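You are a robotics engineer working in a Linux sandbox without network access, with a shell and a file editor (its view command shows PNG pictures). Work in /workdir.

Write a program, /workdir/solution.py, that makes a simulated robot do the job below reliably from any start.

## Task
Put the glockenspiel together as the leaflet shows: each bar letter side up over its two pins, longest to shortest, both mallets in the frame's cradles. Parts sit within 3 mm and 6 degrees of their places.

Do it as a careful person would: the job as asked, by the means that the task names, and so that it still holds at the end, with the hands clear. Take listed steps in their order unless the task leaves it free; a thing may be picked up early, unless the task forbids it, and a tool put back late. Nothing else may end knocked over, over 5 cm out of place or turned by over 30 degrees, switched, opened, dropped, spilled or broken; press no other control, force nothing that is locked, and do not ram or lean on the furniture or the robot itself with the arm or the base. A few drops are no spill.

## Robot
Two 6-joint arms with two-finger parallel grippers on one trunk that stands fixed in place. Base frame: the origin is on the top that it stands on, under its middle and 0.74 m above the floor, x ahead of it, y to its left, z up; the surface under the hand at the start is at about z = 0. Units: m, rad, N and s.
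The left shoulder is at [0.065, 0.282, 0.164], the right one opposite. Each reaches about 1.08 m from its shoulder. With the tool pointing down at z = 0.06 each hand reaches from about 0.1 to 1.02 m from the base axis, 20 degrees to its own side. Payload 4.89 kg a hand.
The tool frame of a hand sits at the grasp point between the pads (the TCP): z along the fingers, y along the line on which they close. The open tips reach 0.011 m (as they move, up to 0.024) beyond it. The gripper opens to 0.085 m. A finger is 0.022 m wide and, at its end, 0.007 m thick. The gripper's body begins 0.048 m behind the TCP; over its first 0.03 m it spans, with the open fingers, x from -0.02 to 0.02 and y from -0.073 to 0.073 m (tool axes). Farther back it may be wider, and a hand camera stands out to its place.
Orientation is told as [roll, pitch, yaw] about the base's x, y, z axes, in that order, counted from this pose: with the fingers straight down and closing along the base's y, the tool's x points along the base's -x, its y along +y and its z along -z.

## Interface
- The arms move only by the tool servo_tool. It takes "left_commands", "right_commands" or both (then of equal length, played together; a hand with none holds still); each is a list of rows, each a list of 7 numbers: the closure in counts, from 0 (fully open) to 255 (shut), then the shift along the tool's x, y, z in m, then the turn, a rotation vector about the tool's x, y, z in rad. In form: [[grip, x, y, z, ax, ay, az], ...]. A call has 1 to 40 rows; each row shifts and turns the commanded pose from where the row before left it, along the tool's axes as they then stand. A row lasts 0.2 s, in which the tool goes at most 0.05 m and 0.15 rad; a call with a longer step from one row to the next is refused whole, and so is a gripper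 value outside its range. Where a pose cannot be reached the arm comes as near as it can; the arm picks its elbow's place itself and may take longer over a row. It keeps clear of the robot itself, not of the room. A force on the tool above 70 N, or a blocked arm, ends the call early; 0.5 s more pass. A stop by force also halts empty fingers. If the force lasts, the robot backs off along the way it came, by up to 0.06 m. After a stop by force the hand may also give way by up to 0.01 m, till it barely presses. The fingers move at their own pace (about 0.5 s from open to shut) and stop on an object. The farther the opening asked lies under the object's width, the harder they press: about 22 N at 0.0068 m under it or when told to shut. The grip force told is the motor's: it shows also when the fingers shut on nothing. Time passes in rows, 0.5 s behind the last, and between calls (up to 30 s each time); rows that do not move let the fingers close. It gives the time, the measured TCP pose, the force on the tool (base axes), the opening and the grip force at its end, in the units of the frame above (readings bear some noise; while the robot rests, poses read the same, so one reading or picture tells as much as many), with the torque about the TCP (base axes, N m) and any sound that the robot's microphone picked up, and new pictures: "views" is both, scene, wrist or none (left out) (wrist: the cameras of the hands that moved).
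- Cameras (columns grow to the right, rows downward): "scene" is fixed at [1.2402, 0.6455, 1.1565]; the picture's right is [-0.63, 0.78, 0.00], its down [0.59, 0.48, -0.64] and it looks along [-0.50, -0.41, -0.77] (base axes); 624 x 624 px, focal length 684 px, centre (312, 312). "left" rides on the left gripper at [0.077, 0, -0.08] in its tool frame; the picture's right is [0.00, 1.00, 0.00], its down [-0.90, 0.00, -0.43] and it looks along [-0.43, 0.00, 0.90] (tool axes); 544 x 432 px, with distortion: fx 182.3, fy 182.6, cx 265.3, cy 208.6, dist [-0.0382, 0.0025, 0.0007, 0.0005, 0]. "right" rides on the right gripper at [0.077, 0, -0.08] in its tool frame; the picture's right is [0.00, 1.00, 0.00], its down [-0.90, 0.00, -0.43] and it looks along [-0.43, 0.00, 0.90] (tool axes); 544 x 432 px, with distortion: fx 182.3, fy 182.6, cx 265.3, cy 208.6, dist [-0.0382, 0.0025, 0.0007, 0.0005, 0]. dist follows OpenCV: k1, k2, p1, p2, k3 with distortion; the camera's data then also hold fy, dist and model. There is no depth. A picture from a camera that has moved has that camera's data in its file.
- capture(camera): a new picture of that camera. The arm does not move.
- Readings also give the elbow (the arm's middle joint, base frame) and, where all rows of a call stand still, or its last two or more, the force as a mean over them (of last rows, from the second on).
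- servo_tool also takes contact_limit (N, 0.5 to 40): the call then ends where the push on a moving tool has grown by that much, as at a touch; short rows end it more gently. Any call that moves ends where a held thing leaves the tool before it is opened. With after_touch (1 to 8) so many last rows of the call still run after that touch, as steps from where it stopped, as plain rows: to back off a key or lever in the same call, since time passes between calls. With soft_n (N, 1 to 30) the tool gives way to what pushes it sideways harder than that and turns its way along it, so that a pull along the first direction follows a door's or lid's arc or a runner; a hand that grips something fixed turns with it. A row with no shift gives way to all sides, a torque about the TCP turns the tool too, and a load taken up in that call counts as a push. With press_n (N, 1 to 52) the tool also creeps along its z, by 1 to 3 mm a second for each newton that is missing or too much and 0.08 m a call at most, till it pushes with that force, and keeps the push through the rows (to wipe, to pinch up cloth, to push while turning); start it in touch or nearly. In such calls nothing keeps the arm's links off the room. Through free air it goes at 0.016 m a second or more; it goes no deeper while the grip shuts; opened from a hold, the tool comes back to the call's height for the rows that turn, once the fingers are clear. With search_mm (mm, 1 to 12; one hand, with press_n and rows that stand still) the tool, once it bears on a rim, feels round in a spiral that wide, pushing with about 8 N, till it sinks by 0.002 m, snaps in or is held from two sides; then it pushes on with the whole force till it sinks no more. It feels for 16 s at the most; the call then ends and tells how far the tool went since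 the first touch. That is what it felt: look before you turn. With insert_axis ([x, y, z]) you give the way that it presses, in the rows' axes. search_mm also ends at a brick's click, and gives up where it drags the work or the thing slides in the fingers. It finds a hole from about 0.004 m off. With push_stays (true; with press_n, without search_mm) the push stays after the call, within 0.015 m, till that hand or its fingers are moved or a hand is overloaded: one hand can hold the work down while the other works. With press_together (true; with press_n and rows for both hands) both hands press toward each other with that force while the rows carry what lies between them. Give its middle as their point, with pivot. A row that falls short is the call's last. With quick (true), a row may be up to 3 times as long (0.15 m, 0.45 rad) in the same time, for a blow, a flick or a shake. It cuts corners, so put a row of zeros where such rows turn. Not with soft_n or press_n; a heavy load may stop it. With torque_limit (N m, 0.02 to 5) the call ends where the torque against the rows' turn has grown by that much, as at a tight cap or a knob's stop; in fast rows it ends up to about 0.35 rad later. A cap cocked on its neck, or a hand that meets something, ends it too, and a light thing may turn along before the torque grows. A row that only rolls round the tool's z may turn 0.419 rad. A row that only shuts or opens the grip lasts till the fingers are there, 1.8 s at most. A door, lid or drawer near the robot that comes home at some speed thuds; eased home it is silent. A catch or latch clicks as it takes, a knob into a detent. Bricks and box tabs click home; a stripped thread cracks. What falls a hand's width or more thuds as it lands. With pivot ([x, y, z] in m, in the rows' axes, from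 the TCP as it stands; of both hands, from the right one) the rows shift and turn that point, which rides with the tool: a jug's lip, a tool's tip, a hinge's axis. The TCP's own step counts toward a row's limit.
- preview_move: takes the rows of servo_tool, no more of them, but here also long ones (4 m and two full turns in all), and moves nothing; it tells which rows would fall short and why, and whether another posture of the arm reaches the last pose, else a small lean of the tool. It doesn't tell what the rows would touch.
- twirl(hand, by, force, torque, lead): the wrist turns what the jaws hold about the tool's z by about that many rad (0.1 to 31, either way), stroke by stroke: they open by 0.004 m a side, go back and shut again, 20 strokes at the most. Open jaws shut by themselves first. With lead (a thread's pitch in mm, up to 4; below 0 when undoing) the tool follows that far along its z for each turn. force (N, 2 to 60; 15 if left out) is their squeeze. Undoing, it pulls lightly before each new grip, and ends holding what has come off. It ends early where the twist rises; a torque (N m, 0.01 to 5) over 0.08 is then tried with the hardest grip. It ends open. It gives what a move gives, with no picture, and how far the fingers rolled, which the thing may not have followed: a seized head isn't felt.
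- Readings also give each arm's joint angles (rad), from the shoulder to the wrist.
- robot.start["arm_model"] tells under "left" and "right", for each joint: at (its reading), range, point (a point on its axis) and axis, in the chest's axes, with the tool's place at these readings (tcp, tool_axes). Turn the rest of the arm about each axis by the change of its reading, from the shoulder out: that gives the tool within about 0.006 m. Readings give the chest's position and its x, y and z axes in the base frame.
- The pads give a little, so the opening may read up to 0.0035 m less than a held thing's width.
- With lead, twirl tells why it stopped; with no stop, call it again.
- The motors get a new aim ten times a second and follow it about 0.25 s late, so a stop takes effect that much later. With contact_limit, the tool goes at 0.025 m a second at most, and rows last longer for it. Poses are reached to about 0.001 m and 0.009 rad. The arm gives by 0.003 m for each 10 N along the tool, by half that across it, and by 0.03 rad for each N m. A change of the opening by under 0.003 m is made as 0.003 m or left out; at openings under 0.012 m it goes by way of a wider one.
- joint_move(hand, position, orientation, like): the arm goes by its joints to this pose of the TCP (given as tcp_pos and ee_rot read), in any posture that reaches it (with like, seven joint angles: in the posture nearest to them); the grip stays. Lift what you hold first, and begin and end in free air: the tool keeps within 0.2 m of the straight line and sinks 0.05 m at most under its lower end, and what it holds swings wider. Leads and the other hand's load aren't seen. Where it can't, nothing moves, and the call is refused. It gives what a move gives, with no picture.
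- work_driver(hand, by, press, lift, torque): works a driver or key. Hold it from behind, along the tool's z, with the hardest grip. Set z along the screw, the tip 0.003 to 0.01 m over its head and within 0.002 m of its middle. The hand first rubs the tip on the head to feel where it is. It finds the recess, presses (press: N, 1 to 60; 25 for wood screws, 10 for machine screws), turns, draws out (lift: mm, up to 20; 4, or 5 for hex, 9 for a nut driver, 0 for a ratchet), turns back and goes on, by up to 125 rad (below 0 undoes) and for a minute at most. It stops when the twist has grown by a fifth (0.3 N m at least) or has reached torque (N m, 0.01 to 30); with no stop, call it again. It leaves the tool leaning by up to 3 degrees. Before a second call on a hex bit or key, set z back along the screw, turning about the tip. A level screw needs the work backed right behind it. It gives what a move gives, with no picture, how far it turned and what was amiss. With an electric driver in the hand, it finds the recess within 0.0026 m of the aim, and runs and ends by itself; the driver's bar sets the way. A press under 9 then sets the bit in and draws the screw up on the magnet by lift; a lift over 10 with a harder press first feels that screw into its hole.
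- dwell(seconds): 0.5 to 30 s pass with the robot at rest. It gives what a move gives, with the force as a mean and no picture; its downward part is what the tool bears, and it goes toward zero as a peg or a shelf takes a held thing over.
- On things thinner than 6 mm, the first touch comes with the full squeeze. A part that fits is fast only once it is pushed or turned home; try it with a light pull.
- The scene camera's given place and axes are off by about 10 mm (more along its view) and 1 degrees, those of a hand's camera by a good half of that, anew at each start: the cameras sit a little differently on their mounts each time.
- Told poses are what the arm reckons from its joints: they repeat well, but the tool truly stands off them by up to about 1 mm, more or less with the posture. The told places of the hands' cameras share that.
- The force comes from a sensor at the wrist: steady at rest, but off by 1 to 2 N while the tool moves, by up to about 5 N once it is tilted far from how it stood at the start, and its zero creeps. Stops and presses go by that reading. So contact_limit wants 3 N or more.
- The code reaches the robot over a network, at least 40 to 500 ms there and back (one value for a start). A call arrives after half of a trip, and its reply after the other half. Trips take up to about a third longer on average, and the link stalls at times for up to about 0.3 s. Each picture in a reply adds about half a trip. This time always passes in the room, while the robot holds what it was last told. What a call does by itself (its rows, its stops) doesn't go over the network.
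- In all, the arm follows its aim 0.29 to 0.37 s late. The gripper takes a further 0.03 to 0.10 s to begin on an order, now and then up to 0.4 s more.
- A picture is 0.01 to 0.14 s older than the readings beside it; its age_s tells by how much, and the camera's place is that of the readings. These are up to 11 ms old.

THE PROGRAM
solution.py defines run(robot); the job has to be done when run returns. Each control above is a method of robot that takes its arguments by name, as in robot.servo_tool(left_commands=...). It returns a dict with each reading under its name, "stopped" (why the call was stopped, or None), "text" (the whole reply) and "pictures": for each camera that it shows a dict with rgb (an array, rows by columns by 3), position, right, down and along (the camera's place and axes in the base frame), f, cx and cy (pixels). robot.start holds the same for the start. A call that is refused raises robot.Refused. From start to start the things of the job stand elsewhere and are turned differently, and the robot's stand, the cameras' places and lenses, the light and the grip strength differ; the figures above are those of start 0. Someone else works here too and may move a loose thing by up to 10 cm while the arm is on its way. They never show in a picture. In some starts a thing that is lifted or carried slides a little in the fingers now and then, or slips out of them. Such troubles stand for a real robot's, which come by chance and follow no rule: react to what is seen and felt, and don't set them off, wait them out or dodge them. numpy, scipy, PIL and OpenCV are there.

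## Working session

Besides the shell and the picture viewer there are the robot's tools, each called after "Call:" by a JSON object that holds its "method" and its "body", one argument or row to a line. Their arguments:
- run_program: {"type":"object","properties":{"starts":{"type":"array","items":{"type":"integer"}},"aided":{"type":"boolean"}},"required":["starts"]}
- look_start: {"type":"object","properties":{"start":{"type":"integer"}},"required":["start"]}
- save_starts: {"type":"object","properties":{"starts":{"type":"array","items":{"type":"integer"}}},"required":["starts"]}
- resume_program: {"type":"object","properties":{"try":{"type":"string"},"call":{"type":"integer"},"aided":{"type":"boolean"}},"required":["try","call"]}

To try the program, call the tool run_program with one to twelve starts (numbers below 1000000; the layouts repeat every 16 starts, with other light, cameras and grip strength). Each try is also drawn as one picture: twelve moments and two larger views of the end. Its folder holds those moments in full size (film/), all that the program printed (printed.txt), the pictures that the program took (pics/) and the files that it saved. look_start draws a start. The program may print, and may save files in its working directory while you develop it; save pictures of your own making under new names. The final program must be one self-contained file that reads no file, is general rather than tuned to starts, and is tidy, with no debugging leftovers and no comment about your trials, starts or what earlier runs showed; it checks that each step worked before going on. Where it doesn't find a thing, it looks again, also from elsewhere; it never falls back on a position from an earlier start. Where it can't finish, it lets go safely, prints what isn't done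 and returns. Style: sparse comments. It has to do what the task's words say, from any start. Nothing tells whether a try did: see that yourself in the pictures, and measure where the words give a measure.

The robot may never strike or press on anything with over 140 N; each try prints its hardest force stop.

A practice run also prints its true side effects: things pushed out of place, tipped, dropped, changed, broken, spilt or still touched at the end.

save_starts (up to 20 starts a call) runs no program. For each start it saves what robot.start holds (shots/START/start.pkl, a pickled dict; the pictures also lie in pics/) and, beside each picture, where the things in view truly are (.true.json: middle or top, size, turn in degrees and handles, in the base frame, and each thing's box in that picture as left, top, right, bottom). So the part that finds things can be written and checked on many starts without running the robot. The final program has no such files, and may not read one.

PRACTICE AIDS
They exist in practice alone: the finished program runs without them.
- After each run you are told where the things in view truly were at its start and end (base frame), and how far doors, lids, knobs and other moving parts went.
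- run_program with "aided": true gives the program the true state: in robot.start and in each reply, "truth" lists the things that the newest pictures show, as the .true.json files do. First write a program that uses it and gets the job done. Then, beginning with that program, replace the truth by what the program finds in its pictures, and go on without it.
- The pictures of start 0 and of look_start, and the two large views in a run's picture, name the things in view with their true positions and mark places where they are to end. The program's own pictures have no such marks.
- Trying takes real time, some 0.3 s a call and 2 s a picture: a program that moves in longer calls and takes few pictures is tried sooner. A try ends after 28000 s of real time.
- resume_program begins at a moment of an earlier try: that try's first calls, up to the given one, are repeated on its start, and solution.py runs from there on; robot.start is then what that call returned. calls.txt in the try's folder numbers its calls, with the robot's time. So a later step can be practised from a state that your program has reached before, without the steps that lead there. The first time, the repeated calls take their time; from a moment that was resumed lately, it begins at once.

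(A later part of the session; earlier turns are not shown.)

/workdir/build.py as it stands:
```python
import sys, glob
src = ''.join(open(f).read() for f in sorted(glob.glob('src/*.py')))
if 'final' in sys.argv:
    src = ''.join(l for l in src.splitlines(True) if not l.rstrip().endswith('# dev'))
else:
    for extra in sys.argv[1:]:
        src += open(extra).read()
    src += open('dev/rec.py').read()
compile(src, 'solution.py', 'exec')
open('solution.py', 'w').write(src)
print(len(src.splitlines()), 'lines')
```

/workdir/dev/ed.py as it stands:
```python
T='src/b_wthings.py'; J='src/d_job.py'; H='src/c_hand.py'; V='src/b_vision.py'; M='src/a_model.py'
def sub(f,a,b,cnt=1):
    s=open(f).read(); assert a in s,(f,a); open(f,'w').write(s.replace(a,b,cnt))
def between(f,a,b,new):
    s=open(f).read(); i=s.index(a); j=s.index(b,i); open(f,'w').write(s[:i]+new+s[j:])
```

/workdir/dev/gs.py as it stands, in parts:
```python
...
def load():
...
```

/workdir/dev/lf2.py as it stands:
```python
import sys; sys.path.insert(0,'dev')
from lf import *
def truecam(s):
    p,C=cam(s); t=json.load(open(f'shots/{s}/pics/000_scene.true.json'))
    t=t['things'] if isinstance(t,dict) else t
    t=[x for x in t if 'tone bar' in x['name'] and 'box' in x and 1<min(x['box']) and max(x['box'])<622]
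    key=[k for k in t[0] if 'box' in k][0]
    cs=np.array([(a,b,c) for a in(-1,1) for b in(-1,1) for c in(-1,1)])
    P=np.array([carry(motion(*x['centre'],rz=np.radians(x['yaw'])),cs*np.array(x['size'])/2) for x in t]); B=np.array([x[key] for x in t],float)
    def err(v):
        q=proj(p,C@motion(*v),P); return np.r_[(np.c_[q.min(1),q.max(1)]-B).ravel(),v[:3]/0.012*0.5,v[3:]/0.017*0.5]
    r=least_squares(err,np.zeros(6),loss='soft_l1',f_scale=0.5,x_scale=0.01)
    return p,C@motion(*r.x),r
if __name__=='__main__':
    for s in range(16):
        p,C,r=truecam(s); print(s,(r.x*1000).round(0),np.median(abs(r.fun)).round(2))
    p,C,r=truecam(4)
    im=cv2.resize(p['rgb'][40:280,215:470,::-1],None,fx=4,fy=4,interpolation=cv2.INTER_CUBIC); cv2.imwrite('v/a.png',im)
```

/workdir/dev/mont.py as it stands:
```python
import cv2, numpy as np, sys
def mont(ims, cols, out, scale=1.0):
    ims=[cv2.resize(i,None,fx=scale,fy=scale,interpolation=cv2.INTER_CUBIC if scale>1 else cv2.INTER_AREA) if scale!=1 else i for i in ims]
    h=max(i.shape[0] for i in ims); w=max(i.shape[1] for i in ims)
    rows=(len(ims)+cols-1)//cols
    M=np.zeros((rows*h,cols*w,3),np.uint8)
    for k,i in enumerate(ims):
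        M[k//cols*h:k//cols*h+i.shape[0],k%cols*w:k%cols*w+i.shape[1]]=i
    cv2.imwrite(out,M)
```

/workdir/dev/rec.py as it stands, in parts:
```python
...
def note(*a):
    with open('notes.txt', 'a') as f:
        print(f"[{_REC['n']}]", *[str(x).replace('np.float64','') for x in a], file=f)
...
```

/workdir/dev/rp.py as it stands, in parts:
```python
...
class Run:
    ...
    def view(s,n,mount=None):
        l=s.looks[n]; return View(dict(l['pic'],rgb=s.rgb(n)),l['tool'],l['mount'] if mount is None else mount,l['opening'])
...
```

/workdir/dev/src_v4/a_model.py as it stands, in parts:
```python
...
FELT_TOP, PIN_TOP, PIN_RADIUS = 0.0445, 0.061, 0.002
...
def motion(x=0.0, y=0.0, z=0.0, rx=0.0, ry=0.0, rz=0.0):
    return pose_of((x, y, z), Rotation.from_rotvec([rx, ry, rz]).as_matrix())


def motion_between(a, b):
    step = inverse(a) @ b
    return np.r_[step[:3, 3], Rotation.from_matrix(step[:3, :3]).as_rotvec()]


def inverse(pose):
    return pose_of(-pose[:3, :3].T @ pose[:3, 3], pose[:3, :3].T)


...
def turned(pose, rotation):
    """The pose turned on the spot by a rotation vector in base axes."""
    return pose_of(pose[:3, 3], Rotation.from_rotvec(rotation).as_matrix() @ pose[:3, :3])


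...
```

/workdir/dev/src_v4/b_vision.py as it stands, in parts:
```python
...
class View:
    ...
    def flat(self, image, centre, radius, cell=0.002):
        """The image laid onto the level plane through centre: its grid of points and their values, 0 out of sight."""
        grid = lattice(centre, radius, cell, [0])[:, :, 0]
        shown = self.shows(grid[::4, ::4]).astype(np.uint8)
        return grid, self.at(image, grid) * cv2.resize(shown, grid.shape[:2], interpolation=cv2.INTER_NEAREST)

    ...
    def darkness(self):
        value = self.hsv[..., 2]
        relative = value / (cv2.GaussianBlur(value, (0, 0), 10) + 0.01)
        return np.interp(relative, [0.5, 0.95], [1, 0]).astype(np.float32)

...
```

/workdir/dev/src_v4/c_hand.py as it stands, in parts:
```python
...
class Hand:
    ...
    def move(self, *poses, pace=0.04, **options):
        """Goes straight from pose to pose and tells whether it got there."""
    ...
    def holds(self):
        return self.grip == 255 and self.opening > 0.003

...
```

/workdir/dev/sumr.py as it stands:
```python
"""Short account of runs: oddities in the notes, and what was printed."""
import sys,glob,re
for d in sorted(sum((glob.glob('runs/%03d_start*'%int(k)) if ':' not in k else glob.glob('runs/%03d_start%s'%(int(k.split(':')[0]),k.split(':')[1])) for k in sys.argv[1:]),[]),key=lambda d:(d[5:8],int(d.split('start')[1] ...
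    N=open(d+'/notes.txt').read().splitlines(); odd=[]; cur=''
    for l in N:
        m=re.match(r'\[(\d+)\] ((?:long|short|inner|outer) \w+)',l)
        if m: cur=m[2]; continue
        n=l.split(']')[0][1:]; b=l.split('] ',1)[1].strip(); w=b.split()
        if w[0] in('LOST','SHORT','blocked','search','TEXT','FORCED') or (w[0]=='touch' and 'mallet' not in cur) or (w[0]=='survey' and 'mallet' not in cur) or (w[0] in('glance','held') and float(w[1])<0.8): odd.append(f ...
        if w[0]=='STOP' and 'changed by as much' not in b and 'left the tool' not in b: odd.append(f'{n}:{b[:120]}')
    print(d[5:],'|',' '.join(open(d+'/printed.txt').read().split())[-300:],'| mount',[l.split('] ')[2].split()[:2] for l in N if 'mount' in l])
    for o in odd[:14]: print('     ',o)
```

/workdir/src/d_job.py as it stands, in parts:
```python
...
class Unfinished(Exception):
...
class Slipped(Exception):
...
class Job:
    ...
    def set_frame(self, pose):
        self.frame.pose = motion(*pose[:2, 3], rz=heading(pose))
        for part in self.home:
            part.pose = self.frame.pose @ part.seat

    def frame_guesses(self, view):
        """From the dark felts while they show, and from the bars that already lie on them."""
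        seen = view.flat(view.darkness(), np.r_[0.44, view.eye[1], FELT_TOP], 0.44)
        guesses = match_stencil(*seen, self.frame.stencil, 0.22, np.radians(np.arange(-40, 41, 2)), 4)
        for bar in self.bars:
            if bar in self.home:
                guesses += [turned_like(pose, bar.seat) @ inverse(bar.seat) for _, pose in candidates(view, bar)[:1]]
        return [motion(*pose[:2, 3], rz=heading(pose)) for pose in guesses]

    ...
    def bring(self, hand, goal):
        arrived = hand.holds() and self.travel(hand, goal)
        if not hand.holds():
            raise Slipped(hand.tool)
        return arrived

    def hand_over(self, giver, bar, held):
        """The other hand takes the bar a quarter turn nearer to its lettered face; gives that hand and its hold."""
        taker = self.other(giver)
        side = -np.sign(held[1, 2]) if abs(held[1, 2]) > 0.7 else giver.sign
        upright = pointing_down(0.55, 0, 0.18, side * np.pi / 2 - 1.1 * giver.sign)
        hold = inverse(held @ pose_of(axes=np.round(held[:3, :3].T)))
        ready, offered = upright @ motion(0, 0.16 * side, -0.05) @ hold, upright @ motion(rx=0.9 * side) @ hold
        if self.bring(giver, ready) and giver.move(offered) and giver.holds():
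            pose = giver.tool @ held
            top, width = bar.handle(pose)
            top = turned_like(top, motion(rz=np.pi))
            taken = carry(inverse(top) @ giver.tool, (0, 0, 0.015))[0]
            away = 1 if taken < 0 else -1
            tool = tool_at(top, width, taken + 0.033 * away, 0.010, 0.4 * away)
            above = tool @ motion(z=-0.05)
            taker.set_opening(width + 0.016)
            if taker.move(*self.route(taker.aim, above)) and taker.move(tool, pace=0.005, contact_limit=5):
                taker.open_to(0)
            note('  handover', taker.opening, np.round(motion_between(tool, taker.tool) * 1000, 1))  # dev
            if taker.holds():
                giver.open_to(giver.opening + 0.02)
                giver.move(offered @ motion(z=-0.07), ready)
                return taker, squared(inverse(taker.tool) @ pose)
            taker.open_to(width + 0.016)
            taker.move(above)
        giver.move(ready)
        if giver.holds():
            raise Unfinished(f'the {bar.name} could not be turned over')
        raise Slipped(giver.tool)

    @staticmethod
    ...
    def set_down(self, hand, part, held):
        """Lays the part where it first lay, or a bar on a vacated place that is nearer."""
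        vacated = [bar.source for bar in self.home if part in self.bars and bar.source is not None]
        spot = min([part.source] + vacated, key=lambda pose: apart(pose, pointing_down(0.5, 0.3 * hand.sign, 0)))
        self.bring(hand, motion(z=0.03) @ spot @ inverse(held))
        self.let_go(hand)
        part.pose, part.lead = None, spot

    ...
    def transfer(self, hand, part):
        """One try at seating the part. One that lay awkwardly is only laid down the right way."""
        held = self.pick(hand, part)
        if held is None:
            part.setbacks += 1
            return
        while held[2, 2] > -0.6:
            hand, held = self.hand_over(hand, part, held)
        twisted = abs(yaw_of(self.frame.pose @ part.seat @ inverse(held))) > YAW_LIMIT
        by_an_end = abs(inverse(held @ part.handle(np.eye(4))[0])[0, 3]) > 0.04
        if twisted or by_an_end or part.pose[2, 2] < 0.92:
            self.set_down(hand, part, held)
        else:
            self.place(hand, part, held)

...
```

Call:
{"method": "run_program", "body": {
  "starts": [58,59,60,61,62,63,64,65],
  "aided": true
}}

```text
start 58: the program ran to its end; ended at 712 s after 312 calls; force stops 0; side effects: none; picture: runs/025_start58/film.png
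truly, at the start (base frame, m): glockenspiel frame middle [0.45, -0.025, 0.031], turned 95.0 degrees; long red tone bar middle [0.415, -0.365, 0.023], turned 180.0 degrees; long orange tone bar middle [0.469, 0.377, 0.023], turned 162.0 degrees; long yellow tone bar middle [0.559, -0.366, 0.023], turned 180.0 degrees; long green tone bar middle [0.607, 0.333, 0.023], turned 162.0 degrees; long teal tone bar middle [0.319, -0.365, 0.023], turned 180.0 degrees; long blue tone bar middle [0.463, -0.366, 0.023], turned 180.0 degrees; long purple tone bar middle [0.515, 0.362, 0.023], turned 162.0 degrees; short red tone bar middle [0.367, -0.365, 0.023], turned 180.0 degrees; short orange tone bar middle [0.378, 0.406, 0.023], turned 162.0 degrees; short yellow tone bar middle [0.607, -0.367, 0.023], turned 180.0 degrees; short green tone bar middle [0.424, 0.392, 0.023], turned 162.0 degrees; short teal tone bar middle [0.561, 0.348, 0.023], turned 162.0 degrees; short blue tone bar middle [0.511, -0.366, 0.023], turned 180.0 degrees; red-headed mallet middle [0.653, -0.02, 0.031], turned 98.0 degrees; red-headed mallet middle [0.617, -0.025, 0.031], turned -82.0 degrees
truly, at the end (base frame, m): glockenspiel frame middle [0.45, -0.025, 0.031], turned 95.0 degrees; long red tone bar middle [0.429, -0.207, 0.048], turned 95.0 degrees; long orange tone bar middle [0.425, -0.177, 0.048], turned 95.0 degrees; long yellow tone bar middle [0.423, -0.148, 0.048], turned 95.0 degrees; long green tone bar middle [0.42, -0.118, 0.048], turned 95.0 degrees; long teal tone bar middle [0.418, -0.088, 0.048], turned 95.0 degrees; long blue tone bar middle [0.416, -0.057, 0.048], turned 94.0 degrees; long purple tone bar middle [0.413, -0.028, 0.048], turned 95.0 degrees; short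 red tone bar middle [0.411, 0.001, 0.048], turned 95.0 degrees; short orange tone bar middle [0.407, 0.031, 0.048], turned 96.0 degrees; short yellow tone bar middle [0.406, 0.062, 0.048], turned 95.0 degrees; short green tone bar middle [0.402, 0.092, 0.048], turned 94.0 degrees; short teal tone bar middle [0.4, 0.122, 0.048], turned 95.0 degrees; short blue tone bar middle [0.399, 0.15, 0.048], turned 94.0 degrees; red-headed mallet middle [0.534, -0.018, 0.032], turned 95.0 degrees; red-headed mallet middle [0.503, -0.021, 0.032], turned -85.0 degrees
The glockenspiel is together.
cpu 126.5

start 59: the program ran to its end; ended at 630 s after 268 calls; force stops 0; side effects: none; picture: runs/025_start59/film.png
truly, at the start (base frame, m): glockenspiel frame middle [0.441, 0.036, 0.031], turned 94.0 degrees; long red tone bar middle [0.365, -0.321, 0.023], turned 179.0 degrees; long orange tone bar middle [0.488, 0.406, 0.023], turned -174.0 degrees; long yellow tone bar middle [0.509, -0.323, 0.023], turned 179.0 degrees; long green tone bar middle [0.631, 0.421, 0.023], turned -174.0 degrees; long teal tone bar middle [0.269, -0.32, 0.023], turned 179.0 degrees; long blue tone bar middle [0.413, -0.322, 0.023], turned 179.0 degrees; long purple tone bar middle [0.536, 0.411, 0.023], turned -174.0 degrees; short red tone bar middle [0.317, -0.32, 0.023], turned 179.0 degrees; short orange tone bar middle [0.392, 0.397, 0.023], turned -174.0 degrees; short yellow tone bar middle [0.557, -0.323, 0.023], turned 179.0 degrees; short green tone bar middle [0.44, 0.401, 0.023], turned -174.0 degrees; short teal tone bar middle [0.583, 0.416, 0.023], turned -174.0 degrees; short blue tone bar middle [0.461, -0.322, 0.023], turned 179.0 degrees; red-headed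 mallet middle [0.637, -0.01, 0.031], turned 97.0 degrees; red-headed mallet middle [0.6, -0.014, 0.031], turned -83.0 degrees
truly, at the end (base frame, m): glockenspiel frame middle [0.441, 0.036, 0.031], turned 94.0 degrees; long red tone bar middle [0.415, -0.146, 0.048], turned 94.0 degrees; long orange tone bar middle [0.414, -0.117, 0.048], turned 95.0 degrees; long yellow tone bar middle [0.413, -0.087, 0.048], turned 94.0 degrees; long green tone bar middle [0.411, -0.056, 0.048], turned 94.0 degrees; long teal tone bar middle [0.408, -0.026, 0.048], turned 95.0 degrees; long blue tone bar middle [0.407, 0.003, 0.048], turned 94.0 degrees; long purple tone bar middle [0.404, 0.032, 0.048], turned 94.0 degrees; short red tone bar middle [0.403, 0.064, 0.048], turned 93.0 degrees; short orange tone bar middle [0.399, 0.094, 0.048], turned 94.0 degrees; short yellow tone bar middle [0.399, 0.124, 0.048], turned 94.0 degrees; short green tone bar middle [0.396, 0.153, 0.048], turned 94.0 degrees; short teal tone bar middle [0.393, 0.183, 0.048], turned 94.0 degrees; short blue tone bar middle [0.391, 0.212, 0.048], turned 94.0 degrees; red-headed mallet middle [0.525, 0.042, 0.032], turned 94.0 degrees; red-headed mallet middle [0.494, 0.04, 0.032], turned -86.0 degrees
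The glockenspiel is together.
cpu 102.8

start 60: the program ran to its end; ended at 573 s after 262 calls; force stops 0; side effects: none; picture: runs/025_start60/film.png
truly, at the start (base frame, m): glockenspiel frame middle [0.464, 0.073, 0.031], turned 91.0 degrees; long red tone bar middle [0.417, -0.269, 0.023], turned 180.0 degrees; long orange tone bar middle [0.369, 0.463, 0.023], turned -163.0 degrees; long yellow tone bar middle [0.561, -0.269, 0.023], turned 180.0 degrees; long green tone bar middle [0.506, 0.505, 0.023], turned -163.0 degrees; long teal tone bar middle [0.321, -0.269, 0.023], turned 180.0 degrees; long blue tone bar middle [0.465, -0.269, 0.023], turned 180.0 degrees; long purple tone bar middle [0.414, 0.477, 0.023], turned -163.0 degrees; short red tone bar middle [0.369, -0.269, 0.023], turned 180.0 degrees; short orange tone bar middle [0.277, 0.435, 0.023], turned -163.0 degrees; short yellow tone bar middle [0.609, -0.269, 0.023], turned 180.0 degrees; short green tone bar middle [0.323, 0.449, 0.023], turned -163.0 degrees; short teal tone bar middle [0.46, 0.491, 0.023], turned -163.0 degrees; short blue tone bar middle [0.513, -0.269, 0.023], turned 180.0 degrees; red-headed mallet middle [0.653, 0.049, 0.031], turned 99.0 degrees; red-headed mallet middle [0.617, 0.044, 0.031], turned -81.0 degrees
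truly, at the end (base frame, m): glockenspiel frame middle [0.464, 0.073, 0.031], turned 91.0 degrees; long red tone bar middle [0.43, -0.108, 0.048], turned 91.0 degrees; long orange tone bar middle [0.43, -0.077, 0.048], turned 91.0 degrees; long yellow tone bar middle [0.429, -0.048, 0.048], turned 91.0 degrees; long green tone bar middle [0.428, -0.016, 0.048], turned 91.0 degrees; long teal tone bar middle [0.429, 0.013, 0.048], turned 91.0 degrees; long blue tone bar middle [0.428, 0.042, 0.048], turned 91.0 degrees; long purple tone bar middle [0.426, 0.072, 0.048], turned 91.0 degrees; short red tone bar middle [0.428, 0.103, 0.048], turned 91.0 degrees; short orange tone bar middle [0.426, 0.134, 0.048], turned 91.0 degrees; short yellow tone bar middle [0.426, 0.163, 0.048], turned 90.0 degrees; short green tone bar middle [0.425, 0.193, 0.048], turned 91.0 degrees; short teal tone bar middle [0.425, 0.223, 0.048], turned 91.0 degrees; short blue tone bar middle [0.425, 0.252, 0.048], turned 90.0 degrees; red-headed mallet middle [0.549, 0.074, 0.032], turned 91.0 degrees; red-headed mallet middle [0.518, 0.074, 0.032], turned -89.0 degrees
The glockenspiel is together.
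cpu 103.2

start 61: the program ran to its end; ended at 646 s after 268 calls; force stops 0; side effects: none; picture: runs/025_start61/film.png
truly, at the start (base frame, m): glockenspiel frame middle [0.447, -0.056, 0.031], turned 90.0 degrees; long red tone bar middle [0.432, -0.399, 0.023], turned -180.0 degrees; long orange tone bar middle [0.422, 0.299, 0.023], turned 179.0 degrees; long yellow tone bar middle [0.576, -0.399, 0.023], turned -180.0 degrees; long green tone bar middle [0.566, 0.297, 0.023], turned 179.0 degrees; long teal tone bar middle [0.336, -0.399, 0.023], turned -180.0 degrees; long blue tone bar middle [0.48, -0.399, 0.023], turned -180.0 degrees; long purple tone bar middle [0.47, 0.298, 0.023], turned 179.0 degrees; short red tone bar middle [0.384, -0.399, 0.023], turned -180.0 degrees; short orange tone bar middle [0.326, 0.3, 0.023], turned 179.0 degrees; short yellow tone bar middle [0.624, -0.399, 0.023], turned -180.0 degrees; short green tone bar middle [0.374, 0.299, 0.023], turned 179.0 degrees; short teal tone bar middle [0.518, 0.297, 0.023], turned 179.0 degrees; short blue tone bar middle [0.528, -0.399, 0.023], turned -180.0 degrees; red-headed mallet middle [0.639, -0.088, 0.031], turned 95.0 degrees; red-headed mallet middle [0.603, -0.092, 0.031], turned -85.0 degrees
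truly, at the end (base frame, m): glockenspiel frame middle [0.447, -0.056, 0.031], turned 90.0 degrees; long red tone bar middle [0.41, -0.236, 0.048], turned 90.0 degrees; long orange tone bar middle [0.411, -0.206, 0.048], turned 89.0 degrees; long yellow tone bar middle [0.41, -0.176, 0.048], turned 90.0 degrees; long green tone bar middle [0.411, -0.146, 0.048], turned 89.0 degrees; long teal tone bar middle [0.409, -0.117, 0.048], turned 89.0 degrees; long blue tone bar middle [0.411, -0.086, 0.048], turned 90.0 degrees; long purple tone bar middle [0.411, -0.057, 0.048], turned 89.0 degrees; short red tone bar middle [0.411, -0.027, 0.048], turned 89.0 degrees; short orange tone bar middle [0.411, 0.004, 0.048], turned 90.0 degrees; short yellow tone bar middle [0.412, 0.034, 0.048], turned 90.0 degrees; short green tone bar middle [0.411, 0.063, 0.048], turned 89.0 degrees; short teal tone bar middle [0.412, 0.093, 0.048], turned 90.0 degrees; short blue tone bar middle [0.413, 0.123, 0.048], turned 90.0 degrees; red-headed mallet middle [0.533, -0.057, 0.032], turned 90.0 degrees; red-headed mallet middle [0.502, -0.057, 0.032], turned -90.0 degrees
The glockenspiel is together.
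cpu 109.5

start 62: the program ran to its end; ended at 680 s after 303 calls; force stops 0; side effects: none; picture: runs/025_start62/film.png
truly, at the start (base frame, m): glockenspiel frame middle [0.438, -0.034, 0.031], turned 88.0 degrees; long red tone bar middle [0.416, -0.37, 0.023], turned -180.0 degrees; long orange tone bar middle [0.468, 0.35, 0.023], turned 180.0 degrees; long yellow tone bar middle [0.56, -0.37, 0.023], turned -180.0 degrees; long green tone bar middle [0.612, 0.349, 0.023], turned 180.0 degrees; long teal tone bar middle [0.32, -0.37, 0.023], turned -180.0 degrees; long blue tone bar middle [0.464, -0.37, 0.023], turned -180.0 degrees; long purple tone bar middle [0.516, 0.349, 0.023], turned 180.0 degrees; short red tone bar middle [0.368, -0.37, 0.023], turned -180.0 degrees; short orange tone bar middle [0.372, 0.351, 0.023], turned 180.0 degrees; short yellow tone bar middle [0.608, -0.37, 0.023], turned -180.0 degrees; short green tone bar middle [0.42, 0.35, 0.023], turned 180.0 degrees; short teal tone bar middle [0.564, 0.349, 0.023], turned 180.0 degrees; short blue tone bar middle [0.512, -0.37, 0.023], turned -180.0 degrees; red-headed mallet middle [0.638, 0.046, 0.031], turned 75.0 degrees; red-headed mallet middle [0.603, 0.055, 0.031], turned -105.0 degrees
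truly, at the end (base frame, m): glockenspiel frame middle [0.438, -0.034, 0.031], turned 88.0 degrees; long red tone bar middle [0.396, -0.213, 0.048], turned 89.0 degrees; long orange tone bar middle [0.397, -0.182, 0.048], turned 89.0 degrees; long yellow tone bar middle [0.398, -0.153, 0.048], turned 88.0 degrees; long green tone bar middle [0.399, -0.123, 0.048], turned 88.0 degrees; long teal tone bar middle [0.399, -0.092, 0.048], turned 89.0 degrees; long blue tone bar middle [0.401, -0.063, 0.048], turned 89.0 degrees; long purple tone bar middle [0.402, -0.032, 0.048], turned 88.0 degrees; short red tone bar middle [0.403, -0.003, 0.048], turned 89.0 degrees; short orange tone bar middle [0.404, 0.027, 0.048], turned 88.0 degrees; short yellow tone bar middle [0.404, 0.057, 0.048], turned 89.0 degrees; short green tone bar middle [0.405, 0.087, 0.048], turned 88.0 degrees; short teal tone bar middle [0.406, 0.118, 0.048], turned 88.0 degrees; short blue tone bar middle [0.407, 0.147, 0.048], turned 88.0 degrees; red-headed mallet middle [0.523, -0.036, 0.032], turned 89.0 degrees; red-headed mallet middle [0.492, -0.035, 0.032], turned -91.0 degrees
The glockenspiel is together.
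cpu 106.6

start 63: the program ran to its end; ended at 641 s after 273 calls; force stops 0; side effects: none; picture: runs/025_start63/film.png
truly, at the start (base frame, m): glockenspiel frame middle [0.445, 0.032, 0.031], turned 88.0 degrees; long red tone bar middle [0.451, -0.308, 0.023], turned 174.0 degrees; long orange tone bar middle [0.476, 0.411, 0.023], turned 165.0 degrees; long yellow tone bar middle [0.595, -0.322, 0.023], turned 174.0 degrees; long green tone bar middle [0.614, 0.372, 0.023], turned 165.0 degrees; long teal tone bar middle [0.356, -0.298, 0.023], turned 174.0 degrees; long blue tone bar middle [0.499, -0.312, 0.023], turned 174.0 degrees; long purple tone bar middle [0.522, 0.398, 0.023], turned 165.0 degrees; short red tone bar middle [0.404, -0.303, 0.023], turned 174.0 degrees; short orange tone bar middle [0.383, 0.436, 0.023], turned 165.0 degrees; short yellow tone bar middle [0.643, -0.326, 0.023], turned 174.0 degrees; short green tone bar middle [0.429, 0.424, 0.023], turned 165.0 degrees; short teal tone bar middle [0.568, 0.385, 0.023], turned 165.0 degrees; short blue tone bar middle [0.547, -0.317, 0.023], turned 174.0 degrees; red-headed mallet middle [0.652, 0.101, 0.031], turned 99.0 degrees; red-headed mallet middle [0.615, 0.095, 0.031], turned -81.0 degrees
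truly, at the end (base frame, m): glockenspiel frame middle [0.445, 0.032, 0.031], turned 88.0 degrees; long red tone bar middle [0.402, -0.147, 0.048], turned 88.0 degrees; long orange tone bar middle [0.403, -0.116, 0.048], turned 87.0 degrees; long yellow tone bar middle [0.404, -0.086, 0.048], turned 88.0 degrees; long green tone bar middle [0.404, -0.057, 0.048], turned 88.0 degrees; long teal tone bar middle [0.406, -0.026, 0.048], turned 88.0 degrees; long blue tone bar middle [0.407, 0.003, 0.048], turned 87.0 degrees; long purple tone bar middle [0.408, 0.033, 0.048], turned 88.0 degrees; short red tone bar middle [0.409, 0.064, 0.048], turned 88.0 degrees; short orange tone bar middle [0.411, 0.094, 0.048], turned 88.0 degrees; short yellow tone bar middle [0.412, 0.123, 0.048], turned 87.0 degrees; short green tone bar middle [0.413, 0.154, 0.048], turned 89.0 degrees; short teal tone bar middle [0.414, 0.183, 0.048], turned 88.0 degrees; short blue tone bar middle [0.414, 0.213, 0.048], turned 88.0 degrees; red-headed mallet middle [0.529, 0.028, 0.032], turned 88.0 degrees; red-headed mallet middle [0.499, 0.031, 0.032], turned -92.0 degrees
The glockenspiel is together.
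cpu 106.0

start 64: the program ran to its end; ended at 558 s after 262 calls; force stops 0; side effects: none; picture: runs/025_start64/film.png
truly, at the start (base frame, m): glockenspiel frame middle [0.464, 0.093, 0.031], turned 90.0 degrees; long red tone bar middle [0.451, -0.264, 0.023], turned -175.0 degrees; long orange tone bar middle [0.44, 0.467, 0.023], turned 176.0 degrees; long yellow tone bar middle [0.595, -0.251, 0.023], turned -175.0 degrees; long green tone bar middle [0.584, 0.457, 0.023], turned 176.0 degrees; long teal tone bar middle [0.356, -0.272, 0.023], turned -175.0 degrees; long blue tone bar middle [0.499, -0.259, 0.023], turned -175.0 degrees; long purple tone bar middle [0.488, 0.464, 0.023], turned 176.0 degrees; short red tone bar middle [0.404, -0.268, 0.023], turned -175.0 degrees; short orange tone bar middle [0.345, 0.474, 0.023], turned 176.0 degrees; short yellow tone bar middle [0.643, -0.247, 0.023], turned -175.0 degrees; short green tone bar middle [0.393, 0.47, 0.023], turned 176.0 degrees; short teal tone bar middle [0.536, 0.46, 0.023], turned 176.0 degrees; short blue tone bar middle [0.547, -0.255, 0.023], turned -175.0 degrees; red-headed mallet middle [0.638, 0.087, 0.031], turned 96.0 degrees; red-headed mallet middle [0.601, 0.083, 0.031], turned -84.0 degrees
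truly, at the end (base frame, m): glockenspiel frame middle [0.464, 0.093, 0.031], turned 90.0 degrees; long red tone bar middle [0.428, -0.087, 0.048], turned 90.0 degrees; long orange tone bar middle [0.429, -0.058, 0.048], turned 91.0 degrees; long yellow tone bar middle [0.428, -0.027, 0.048], turned 89.0 degrees; long green tone bar middle [0.428, 0.003, 0.048], turned 91.0 degrees; long teal tone bar middle [0.427, 0.032, 0.048], turned 90.0 degrees; long blue tone bar middle [0.427, 0.064, 0.048], turned 91.0 degrees; long purple tone bar middle [0.427, 0.093, 0.048], turned 91.0 degrees; short red tone bar middle [0.428, 0.123, 0.048], turned 90.0 degrees; short orange tone bar middle [0.428, 0.154, 0.048], turned 90.0 degrees; short yellow tone bar middle [0.428, 0.183, 0.048], turned 90.0 degrees; short green tone bar middle [0.425, 0.213, 0.048], turned 90.0 degrees; short teal tone bar middle [0.427, 0.242, 0.048], turned 89.0 degrees; short blue tone bar middle [0.428, 0.272, 0.048], turned 90.0 degrees; red-headed mallet middle [0.549, 0.093, 0.032], turned 90.0 degrees; red-headed mallet middle [0.518, 0.094, 0.032], turned -90.0 degrees
The glockenspiel is together.
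cpu 95.6

start 65: the program ran to its end; ended at 573 s after 260 calls; force stops 0; side effects: none; picture: runs/025_start65/film.png
truly, at the start (base frame, m): glockenspiel frame middle [0.448, 0.013, 0.031], turned 90.0 degrees; long red tone bar middle [0.455, -0.32, 0.023], turned -178.0 degrees; long orange tone bar middle [0.473, 0.389, 0.023], turned 165.0 degrees; long yellow tone bar middle [0.599, -0.316, 0.023], turned -178.0 degrees; long green tone bar middle [0.612, 0.352, 0.023], turned 165.0 degrees; long teal tone bar middle [0.359, -0.322, 0.023], turned -178.0 degrees; long blue tone bar middle [0.503, -0.318, 0.023], turned -178.0 degrees; long purple tone bar middle [0.519, 0.377, 0.023], turned 165.0 degrees; short red tone bar middle [0.407, -0.321, 0.023], turned -178.0 degrees; short orange tone bar middle [0.38, 0.414, 0.023], turned 165.0 degrees; short yellow tone bar middle [0.647, -0.314, 0.023], turned -178.0 degrees; short green tone bar middle [0.426, 0.402, 0.023], turned 165.0 degrees; short teal tone bar middle [0.565, 0.364, 0.023], turned 165.0 degrees; short blue tone bar middle [0.551, -0.317, 0.023], turned -178.0 degrees; red-headed mallet middle [0.646, 0.006, 0.031], turned 89.0 degrees; red-headed mallet middle [0.609, 0.007, 0.031], turned -91.0 degrees
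truly, at the end (base frame, m): glockenspiel frame middle [0.448, 0.013, 0.031], turned 90.0 degrees; long red tone bar middle [0.41, -0.167, 0.048], turned 90.0 degrees; long orange tone bar middle [0.409, -0.136, 0.048], turned 90.0 degrees; long yellow tone bar middle [0.41, -0.107, 0.048], turned 90.0 degrees; long green tone bar middle [0.41, -0.077, 0.048], turned 90.0 degrees; long teal tone bar middle [0.411, -0.047, 0.048], turned 90.0 degrees; long blue tone bar middle [0.411, -0.016, 0.048], turned 89.0 degrees; long purple tone bar middle [0.411, 0.013, 0.048], turned 90.0 degrees; short red tone bar middle [0.412, 0.044, 0.048], turned 90.0 degrees; short orange tone bar middle [0.411, 0.074, 0.048], turned 89.0 degrees; short yellow tone bar middle [0.412, 0.104, 0.048], turned 88.0 degrees; short green tone bar middle [0.412, 0.134, 0.048], turned 90.0 degrees; short teal tone bar middle [0.412, 0.163, 0.048], turned 90.0 degrees; short blue tone bar middle [0.412, 0.193, 0.048], turned 90.0 degrees; red-headed mallet middle [0.533, 0.012, 0.032], turned 90.0 degrees; red-headed mallet middle [0.502, 0.014, 0.032], turned -90.0 degrees
The glockenspiel is together.
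cpu 107.9
```

```bash
cd /workdir; python dev/sumr.py 25; python dev/lf4.py runs/025_start* 2>&1 | tail -20
```

```text
025_start58 | The glockenspiel is together. cpu 126.5 | mount [['22', '0.081'], ['19', '0.053']]
      27:long red:LOST 0.0 [ 0.4143 -0.3644  0.0573]
      33:long red:survey long red bar [((1.0), [0.4142, -0.3651, 0.0227], (1.575), (0.00
      216:short blue:LOST 0.0 [ 0.5031 -0.3278  0.1104]
      222:short blue:survey short blue bar [((1.0), [0.5219, -0.3572, 0.0227], (-1.76), (0.
      253:short blue:survey short blue bar [((1.0), [0.5125, -0.3667, 0.0222], (1.575), (-0
025_start59 | The glockenspiel is together. cpu 102.8 | mount [['21', '0.096'], ['17', '0.055']]
      67:long green:search long green bar []
      70:long green:search long green bar [[0.606, 0.411, 0.026]]
      76:long green:survey long green bar [((1.0), [0.6306, 0.4206, 0.0233], (-1.47), (-0.
025_start60 | The glockenspiel is together. cpu 103.2 | mount [['22', '0.102'], ['18', '0.058']]
      180:short green:held 0.79 [-0.3  0.3  0.3  0.2 -0.6  3.5]
025_start61 | The glockenspiel is together. cpu 109.5 | mount [['19', '0.066'], ['18', '0.068']]
      65:long yellow:glance 0.75 [ 0.4  0.5  3.1 -0.  19.4 -2.8]
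      73:long yellow:survey long yellow bar [((1.0), [0.4093, -0.1759, 0.0483], (-0.0), (0.
      233:inner mallet:held 0.78 [ 0.1 -0.6  0.1  0.   1.   3.2]
025_start62 | The glockenspiel is together. cpu 106.6 | mount [['22', '0.062'], ['18', '0.049']]
      206:short blue:LOST 0.0 [ 0.5084 -0.3533  0.1103]
      212:short blue:survey short blue bar [((1.0), [0.5832, -0.3813, 0.0188], (-2.504), (0
      243:short blue:survey short blue bar [((1.0), [0.5113, -0.3694, 0.0232], (1.567), (-0
025_start63 | The glockenspiel is together. cpu 106.0 | mount [['21', '0.049'], ['18', '0.037']]
025_start64 | The glockenspiel is together. cpu 95.6 | mount [['20', '0.057'], ['18', '0.066']]
      148:short orange:held 0.78 [ 0.3  0.1  0.8  0.3 -4.2  2. ]
      182:short green:touch 10.1
025_start65 | The glockenspiel is together. cpu 107.9 | mount [['22', '0.068'], ['20', '0.046']]
runs/025_start58 score 0.46 0.89 moved mm [  4. -11.] turn 0.3
runs/025_start59 score 0.43 0.86 moved mm [12.  1.] turn -2.9
runs/025_start60 score 0.61 0.89 moved mm [25.  2.] turn -6.3
runs/025_start61 score 0.39 0.86 moved mm [3. 2.] turn 0.7
runs/025_start62 score 0.32 0.60 moved mm [ 11. -20.] turn -0.8
runs/025_start63 score 0.69 0.88 moved mm [ 8. 11.] turn 1.7
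runs/025_start64 score 0.46 0.72 moved mm [17.  3.] turn -3.9
runs/025_start65 score 0.51 0.93 moved mm [20.  5.] turn -5.7
```

View /workdir/runs/025_start58/film.png

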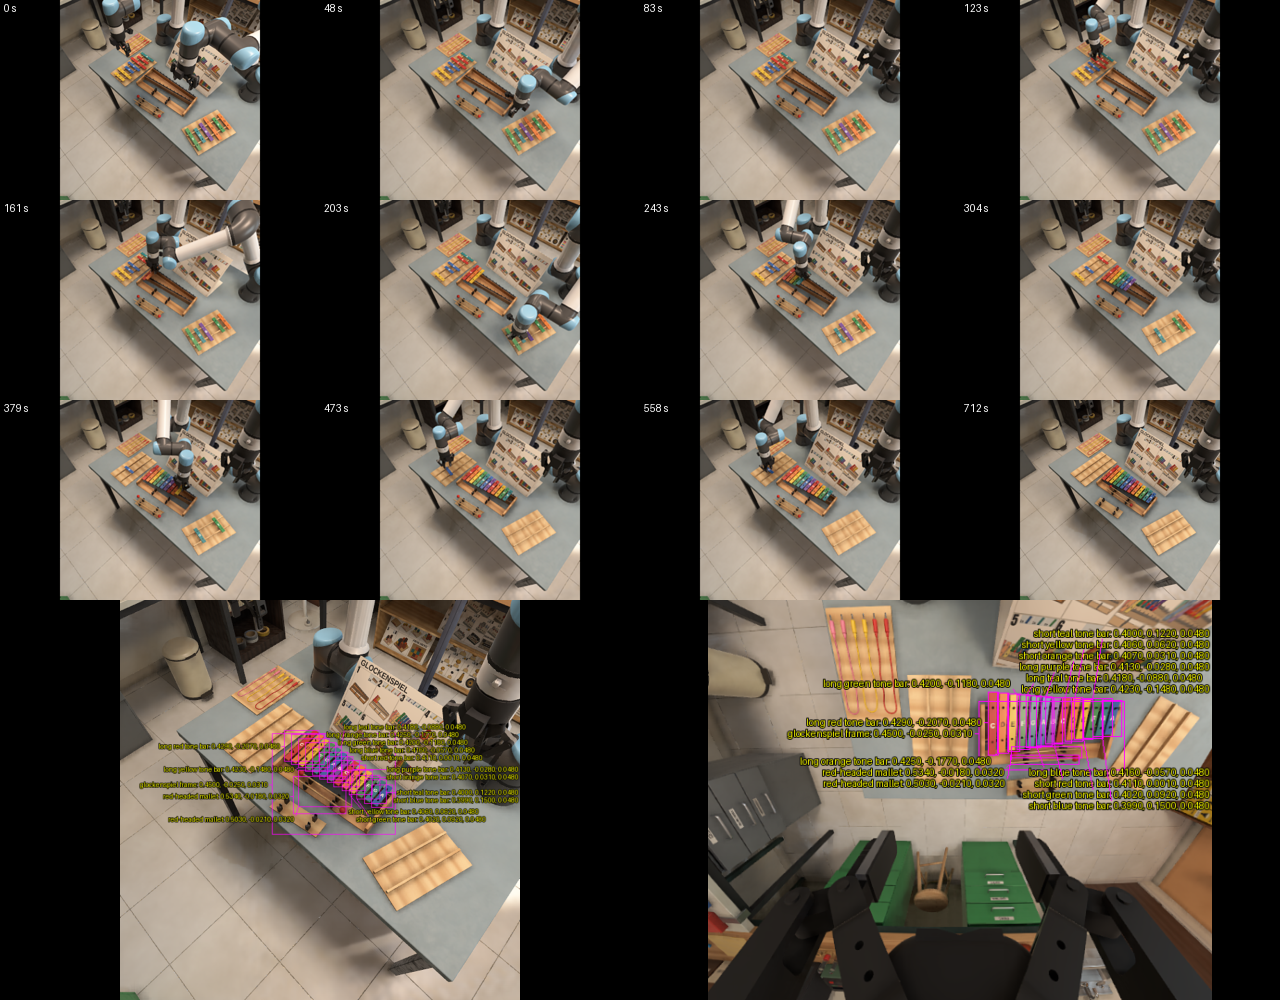

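```bash
cd /workdir; python - <<'E'
import sys; sys.path.insert(0,'dev')
from ed import *
sub(J,"view.flat(view.darkness(), np.r_[0.44, view.eye[1], FELT_TOP], 0.44)","view.flat(view.darkness(), np.r_[view.eye[:2], FELT_TOP], 0.44)")
sub(J,'''        giver.move(ready)
        if giver.holds():
            raise Unfinished(f'the {bar.name} could not be turned over')
        raise Slipped(giver.tool)
''','''        giver.move(ready)
        if not giver.holds():
            raise Slipped(giver.tool)
        return giver, held
''')
sub(J,'''"""The other hand takes the bar a quarter turn nearer to its lettered face; gives that hand and its hold."""''','''"""The other hand takes the bar a quarter turn nearer to its lettered face; gives the holder and its hold."""''')
sub(J,'''        self.bring(hand, motion(z=0.03) @ spot @ inverse(held))
''','''        tools = [spot @ motion(rx=quarter * np.pi / 2) @ inverse(held) for quarter in range(4)]
        self.bring(hand, motion(z=0.03) @ min(tools, key=lambda tool: tool[2, 2]))
''')
sub(J,'''        while held[2, 2] > -0.6:
            hand, held = self.hand_over(hand, part, held)
''','''        for _ in range(2):
            if part in self.bars and held[2, 2] > -0.6:
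                hand, held = self.hand_over(hand, part, held)
''')
E
cat > dev/mv.py <<'E'
import sys; sys.path.insert(0,'dev')
from rp import *
for d in sorted(glob.glob('runs/0*_start*')):
    if int(d[5:8]) not in (10,11,12,13,14,15,16,25) or not os.path.exists(d+'/log.pkl'): continue
    rec=pickle.load(open(d+'/log.pkl','rb')); last={}; held=False; out=[]; since={}
    for c in rec['calls']:
        r=c['r']
        if any(v and v[0][0]==255 for k,v in c['kw'].items() if k.endswith('commands')):
            tool=[r[k[:-8]+'tcp_pos'] for k in c['kw'] if k.endswith('commands')][0]
            for n in list(last):
                if np.linalg.norm(np.array(last[n])-tool)<0.045: since[n]=True
        for t in r.get('truth',[]):
            n=t['name']
            if 'mallet' in n: continue
            if n in last and not since.get(n) and np.linalg.norm(np.array(last[n])-t['centre'])>0.008: out.append((c['n'],n,last[n],t['centre']))
            if n in last and last[n]!=t['centre'] and t['centre'][2]<0.05: since[n]=False
            last[n]=t['centre']
    if out: print(d,out[:3])
E
python dev/mv.py
```

```text
runs/012_start12 [(28, 'long red tone bar', [0.416, -0.269, 0.043], [0.43, -0.108, 0.074]), (43, 'long orange tone bar', [0.369, 0.463, 0.043], [0.43, -0.077, 0.075]), (58, 'long yellow tone bar', [0.561, -0.269, 0.042], [0.429, -0.048, 0.073])]
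runs/012_start3 [(28, 'long red tone bar', [0.457, -0.355, 0.043], [0.414, -0.192, 0.074]), (43, 'long orange tone bar', [0.397, 0.366, 0.043], [0.413, -0.162, 0.074]), (58, 'long yellow tone bar', [0.601, -0.341, 0.043], [0.412, -0.131, 0.073])]
runs/012_start9 [(28, 'long red tone bar', [0.397, -0.268, 0.044], [0.381, -0.1, 0.075]), (44, 'long orange tone bar', [0.358, 0.459, 0.043], [0.384, -0.068, 0.074]), (59, 'long yellow tone bar', [0.541, -0.27, 0.043], [0.386, -0.04, 0.074])]
runs/015_start12 [(28, 'long red tone bar', [0.417, -0.269, 0.043], [0.43, -0.107, 0.074]), (43, 'long orange tone bar', [0.37, 0.464, 0.043], [0.428, -0.077, 0.074]), (58, 'long yellow tone bar', [0.561, -0.269, 0.044], [0.428, -0.048, 0.074])]
runs/015_start3 [(28, 'long red tone bar', [0.457, -0.355, 0.044], [0.413, -0.192, 0.075]), (43, 'long orange tone bar', [0.397, 0.366, 0.043], [0.412, -0.162, 0.075]), (58, 'long yellow tone bar', [0.6, -0.341, 0.043], [0.413, -0.131, 0.075])]
runs/015_start4 [(28, 'long red tone bar', [0.44, -0.208, 0.043], [0.403, -0.065, 0.074]), (43, 'long orange tone bar', [0.432, 0.52, 0.042], [0.401, -0.034, 0.075]), (58, 'long yellow tone bar', [0.584, -0.208, 0.043], [0.402, -0.006, 0.074])]
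runs/015_start9 [(28, 'long red tone bar', [0.397, -0.268, 0.043], [0.381, -0.1, 0.074]), (43, 'long orange tone bar', [0.36, 0.459, 0.043], [0.382, -0.069, 0.075]), (58, 'long yellow tone bar', [0.54, -0.27, 0.043], [0.387, -0.04, 0.073])]
runs/016_start32 [(28, 'long red tone bar', [0.452, -0.264, 0.043], [0.427, -0.087, 0.075]), (43, 'long orange tone bar', [0.441, 0.467, 0.043], [0.427, -0.058, 0.073]), (58, 'long yellow tone bar', [0.595, -0.251, 0.043], [0.427, -0.027, 0.072])]
runs/016_start33 [(28, 'long red tone bar', [0.456, -0.32, 0.043], [0.408, -0.167, 0.073]), (43, 'long orange tone bar', [0.473, 0.389, 0.043], [0.411, -0.136, 0.074]), (58, 'long yellow tone bar', [0.6, -0.316, 0.043], [0.41, -0.105, 0.071])]
runs/016_start34 [(28, 'long red tone bar', [0.457, -0.318, 0.043], [0.408, -0.165, 0.074]), (43, 'long orange tone bar', [0.41, 0.386, 0.043], [0.412, -0.134, 0.074]), (58, 'long yellow tone bar', [0.6, -0.316, 0.043], [0.41, -0.104, 0.072])]
runs/016_start37 [(38, 'long red tone bar', [0.419, -0.306, 0.043], [0.425, -0.306, 0.023]), (49, 'long red tone bar', [0.425, -0.306, 0.043], [0.403, -0.156, 0.074]), (64, 'long orange tone bar', [0.466, 0.41, 0.043], [0.406, -0.125, 0.074])]
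runs/016_start38 [(28, 'long red tone bar', [0.41, -0.263, 0.043], [0.415, -0.11, 0.071]), (43, 'long orange tone bar', [0.408, 0.472, 0.043], [0.415, -0.079, 0.074]), (58, 'long yellow tone bar', [0.554, -0.259, 0.043], [0.417, -0.05, 0.074])]
runs/016_start39 [(28, 'long red tone bar', [0.425, -0.208, 0.043], [0.415, -0.057, 0.075]), (43, 'long orange tone bar', [0.436, 0.492, 0.043], [0.414, -0.027, 0.074]), (58, 'long yellow tone bar', [0.57, -0.211, 0.043], [0.41, 0.003, 0.074])]
runs/016_start40 [(28, 'long red tone bar', [0.459, -0.287, 0.043], [0.423, -0.134, 0.074]), (43, 'long orange tone bar', [0.379, 0.395, 0.043], [0.423, -0.104, 0.074]), (58, 'long yellow tone bar', [0.603, -0.299, 0.043], [0.422, -0.075, 0.074])]
runs/016_start42 [(28, 'long red tone bar', [0.415, -0.365, 0.044], [0.427, -0.207, 0.075]), (43, 'long orange tone bar', [0.469, 0.377, 0.043], [0.424, -0.178, 0.075]), (58, 'long yellow tone bar', [0.559, -0.367, 0.043], [0.423, -0.147, 0.074])]
runs/016_start43 [(28, 'long red tone bar', [0.365, -0.321, 0.043], [0.416, -0.146, 0.075]), (43, 'long orange tone bar', [0.488, 0.406, 0.043], [0.413, -0.116, 0.074]), (58, 'long yellow tone bar', [0.509, -0.323, 0.043], [0.412, -0.086, 0.073])]
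runs/016_start45 [(28, 'long red tone bar', [0.432, -0.399, 0.043], [0.411, -0.237, 0.074]), (43, 'long orange tone bar', [0.422, 0.299, 0.043], [0.409, -0.207, 0.075]), (58, 'long yellow tone bar', [0.576, -0.399, 0.042], [0.41, -0.176, 0.074])]
runs/016_start46 [(48, 'long red tone bar', [0.416, -0.37, 0.043], [0.395, -0.212, 0.073]), (63, 'long orange tone bar', [0.467, 0.35, 0.043], [0.398, -0.183, 0.073]), (78, 'long yellow tone bar', [0.559, -0.37, 0.042], [0.398, -0.152, 0.073])]
runs/016_start47 [(32, 'long red tone bar', [0.452, -0.308, 0.043], [0.4, -0.147, 0.075]), (47, 'long orange tone bar', [0.475, 0.411, 0.043], [0.403, -0.117, 0.073]), (62, 'long yellow tone bar', [0.594, -0.322, 0.043], [0.403, -0.086, 0.074])]
runs/025_start58 [(38, 'long red tone bar', [0.414, -0.365, 0.043], [0.429, -0.209, 0.071]), (53, 'long orange tone bar', [0.469, 0.377, 0.043], [0.424, -0.177, 0.072]), (68, 'long yellow tone bar', [0.559, -0.366, 0.042], [0.422, -0.148, 0.074])]
runs/025_start59 [(28, 'long red tone bar', [0.365, -0.321, 0.043], [0.415, -0.147, 0.074]), (43, 'long orange tone bar', [0.489, 0.406, 0.043], [0.413, -0.116, 0.074]), (58, 'long yellow tone bar', [0.509, -0.323, 0.043], [0.413, -0.086, 0.073])]
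runs/025_start60 [(28, 'long red tone bar', [0.417, -0.269, 0.043], [0.429, -0.107, 0.074]), (43, 'long orange tone bar', [0.37, 0.463, 0.042], [0.428, -0.078, 0.071]), (58, 'long yellow tone bar', [0.561, -0.27, 0.042], [0.429, -0.047, 0.074])]
runs/025_start61 [(28, 'long red tone bar', [0.432, -0.398, 0.043], [0.41, -0.237, 0.075]), (43, 'long orange tone bar', [0.421, 0.299, 0.043], [0.41, -0.205, 0.074]), (58, 'long yellow tone bar', [0.577, -0.399, 0.043], [0.41, -0.176, 0.072])]
runs/025_start62 [(28, 'long red tone bar', [0.415, -0.37, 0.042], [0.395, -0.212, 0.074]), (43, 'long orange tone bar', [0.468, 0.35, 0.043], [0.396, -0.183, 0.073]), (58, 'long yellow tone bar', [0.559, -0.37, 0.043], [0.397, -0.152, 0.073])]
runs/025_start63 [(28, 'long red tone bar', [0.452, -0.308, 0.043], [0.402, -0.147, 0.074]), (43, 'long orange tone bar', [0.475, 0.411, 0.043], [0.404, -0.117, 0.074]), (58, 'long yellow tone bar', [0.595, -0.322, 0.043], [0.402, -0.087, 0.074])]
runs/025_start64 [(28, 'long red tone bar', [0.451, -0.264, 0.043], [0.428, -0.087, 0.074]), (43, 'long orange tone bar', [0.441, 0.467, 0.043], [0.43, -0.057, 0.072]), (58, 'long yellow tone bar', [0.595, -0.251, 0.042], [0.427, -0.026, 0.071])]
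runs/025_start65 [(28, 'long red tone bar', [0.455, -0.319, 0.043], [0.409, -0.167, 0.074]), (43, 'long orange tone bar', [0.472, 0.389, 0.042], [0.408, -0.136, 0.072]), (58, 'long yellow tone bar', [0.599, -0.316, 0.044], [0.408, -0.106, 0.073])]
```

```bash
cd /workdir; cat > dev/mv.py <<'E'
import sys; sys.path.insert(0,'dev')
from rp import *
n_runs=0
for d in sorted(glob.glob('runs/0*_start*')):
    if not os.path.exists(d+'/log.pkl') or int(d[5:8]) in (17,18,19,20,21,22,23,24): continue
    rec=pickle.load(open(d+'/log.pkl','rb')); first={}; lifted=set(); out={}; n_runs+=1; mal=[]
    for c in rec['calls']:
        for t in c['r'].get('truth',[]):
            n=t['name']; p=np.array(t['centre'])
            if 'mallet' in n:
                if c['n']<200 and not any(np.linalg.norm(p-q)<0.006 for q in mal): mal.append(p)
                continue
            first.setdefault(n,p)
            if p[2]>first[n][2]+0.008: lifted.add(n)
            if n not in lifted and np.linalg.norm(p-first[n])>0.006: out.setdefault(n,(c['n'],first[n].tolist(),p.tolist()))
    if out or len(mal)>2: print(d,list(out.items())[:2],len(mal))
print(n_runs)
E
python dev/mv.py | cut -c1-250
```

```text
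Traceback (most recent call last):
  File "/workdir/dev/mv.py", line 7, in <module>
    for c in rec['calls']:
             ~~~^^^^^^^^^
TypeError: list indices must be integers or slices, not str
```

```bash
cd /workdir; sed -i "s/    for c in rec\['calls'\]:/    for c in (rec['calls'] if isinstance(rec,dict) else []):/" dev/mv.py; python dev/mv.py | cut -c1-250
```

```text
runs/006_start4 [] 3
runs/012_start12 [('glockenspiel frame', (254, [0.464, 0.073, 0.031], [0.452, 0.071, 0.031]))] 2
runs/012_start3 [('glockenspiel frame', (377, [0.449, -0.012, 0.031], [0.455, -0.012, 0.031]))] 2
runs/012_start9 [('glockenspiel frame', (291, [0.434, 0.077, 0.031], [0.421, 0.076, 0.031]))] 2
55
```

```bash
cd /workdir; cat > dev/moves.py <<'E'


# ---- wrong beliefs, standing in for things that someone has moved
_MV = dict(rng=None)
def _jolt(pose, rng):
    a, d = rng.uniform(0, 6.28), rng.choice([0.008, 0.02, 0.03, 0.05, 0.1])
    return motion(d * np.cos(a), d * np.sin(a)) @ turned(pose, (0, 0, rng.normal(0, 0.12)))
_install0, _place0, _pick0 = Job.install, Job.place, Job.pick
def _mv_install(self, part):
    if _MV['rng'] is None:
        _MV['rng'] = np.random.default_rng(int(self.left.robot.start['pictures']['scene']['rgb'].sum()) + 1)
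    rng = _MV['rng']
    _MV['kind'] = rng.choice(['bar', 'frame', 'late', 'pitch', 'none'], p=[0.25, 0.2, 0.25, 0.1, 0.2])
    if _MV['kind'] == 'bar' and part.lead is not None:
        part.lead = _jolt(part.lead, rng)
        part.pose = None if part.pose is None else part.lead
        note('  FORCED bar', np.round(part.lead[:3, 3], 3))
    _install0(self, part)
def _mv_place(self, hand, part, held):
    if _MV['kind'] in ('frame', 'pitch'):
        old = self.frame.pose
        self.set_frame(_jolt(old, _MV['rng']) if _MV['kind'] == 'frame' else old @ motion(0, _MV['rng'].choice([-0.03, 0.03])))
        note('  FORCED', _MV['kind'], np.round(motion_between(old, self.frame.pose), 3))
        _MV['kind'] = 'none'
    _place0(self, hand, part, held)
def _mv_pick(self, hand, part):
    if _MV['kind'] == 'late':
        old, part.pose = part.pose, _jolt(part.pose, _MV['rng'])
        part.lead = part.pose
        note('  FORCED late', np.round(motion_between(old, part.pose), 3))
        _MV['kind'] = 'none'
    return _pick0(self, hand, part)
Job.install, Job.place, Job.pick = _mv_install, _mv_place, _mv_pick
E
python build.py dev/moves.py
```

```text
1374 lines
```

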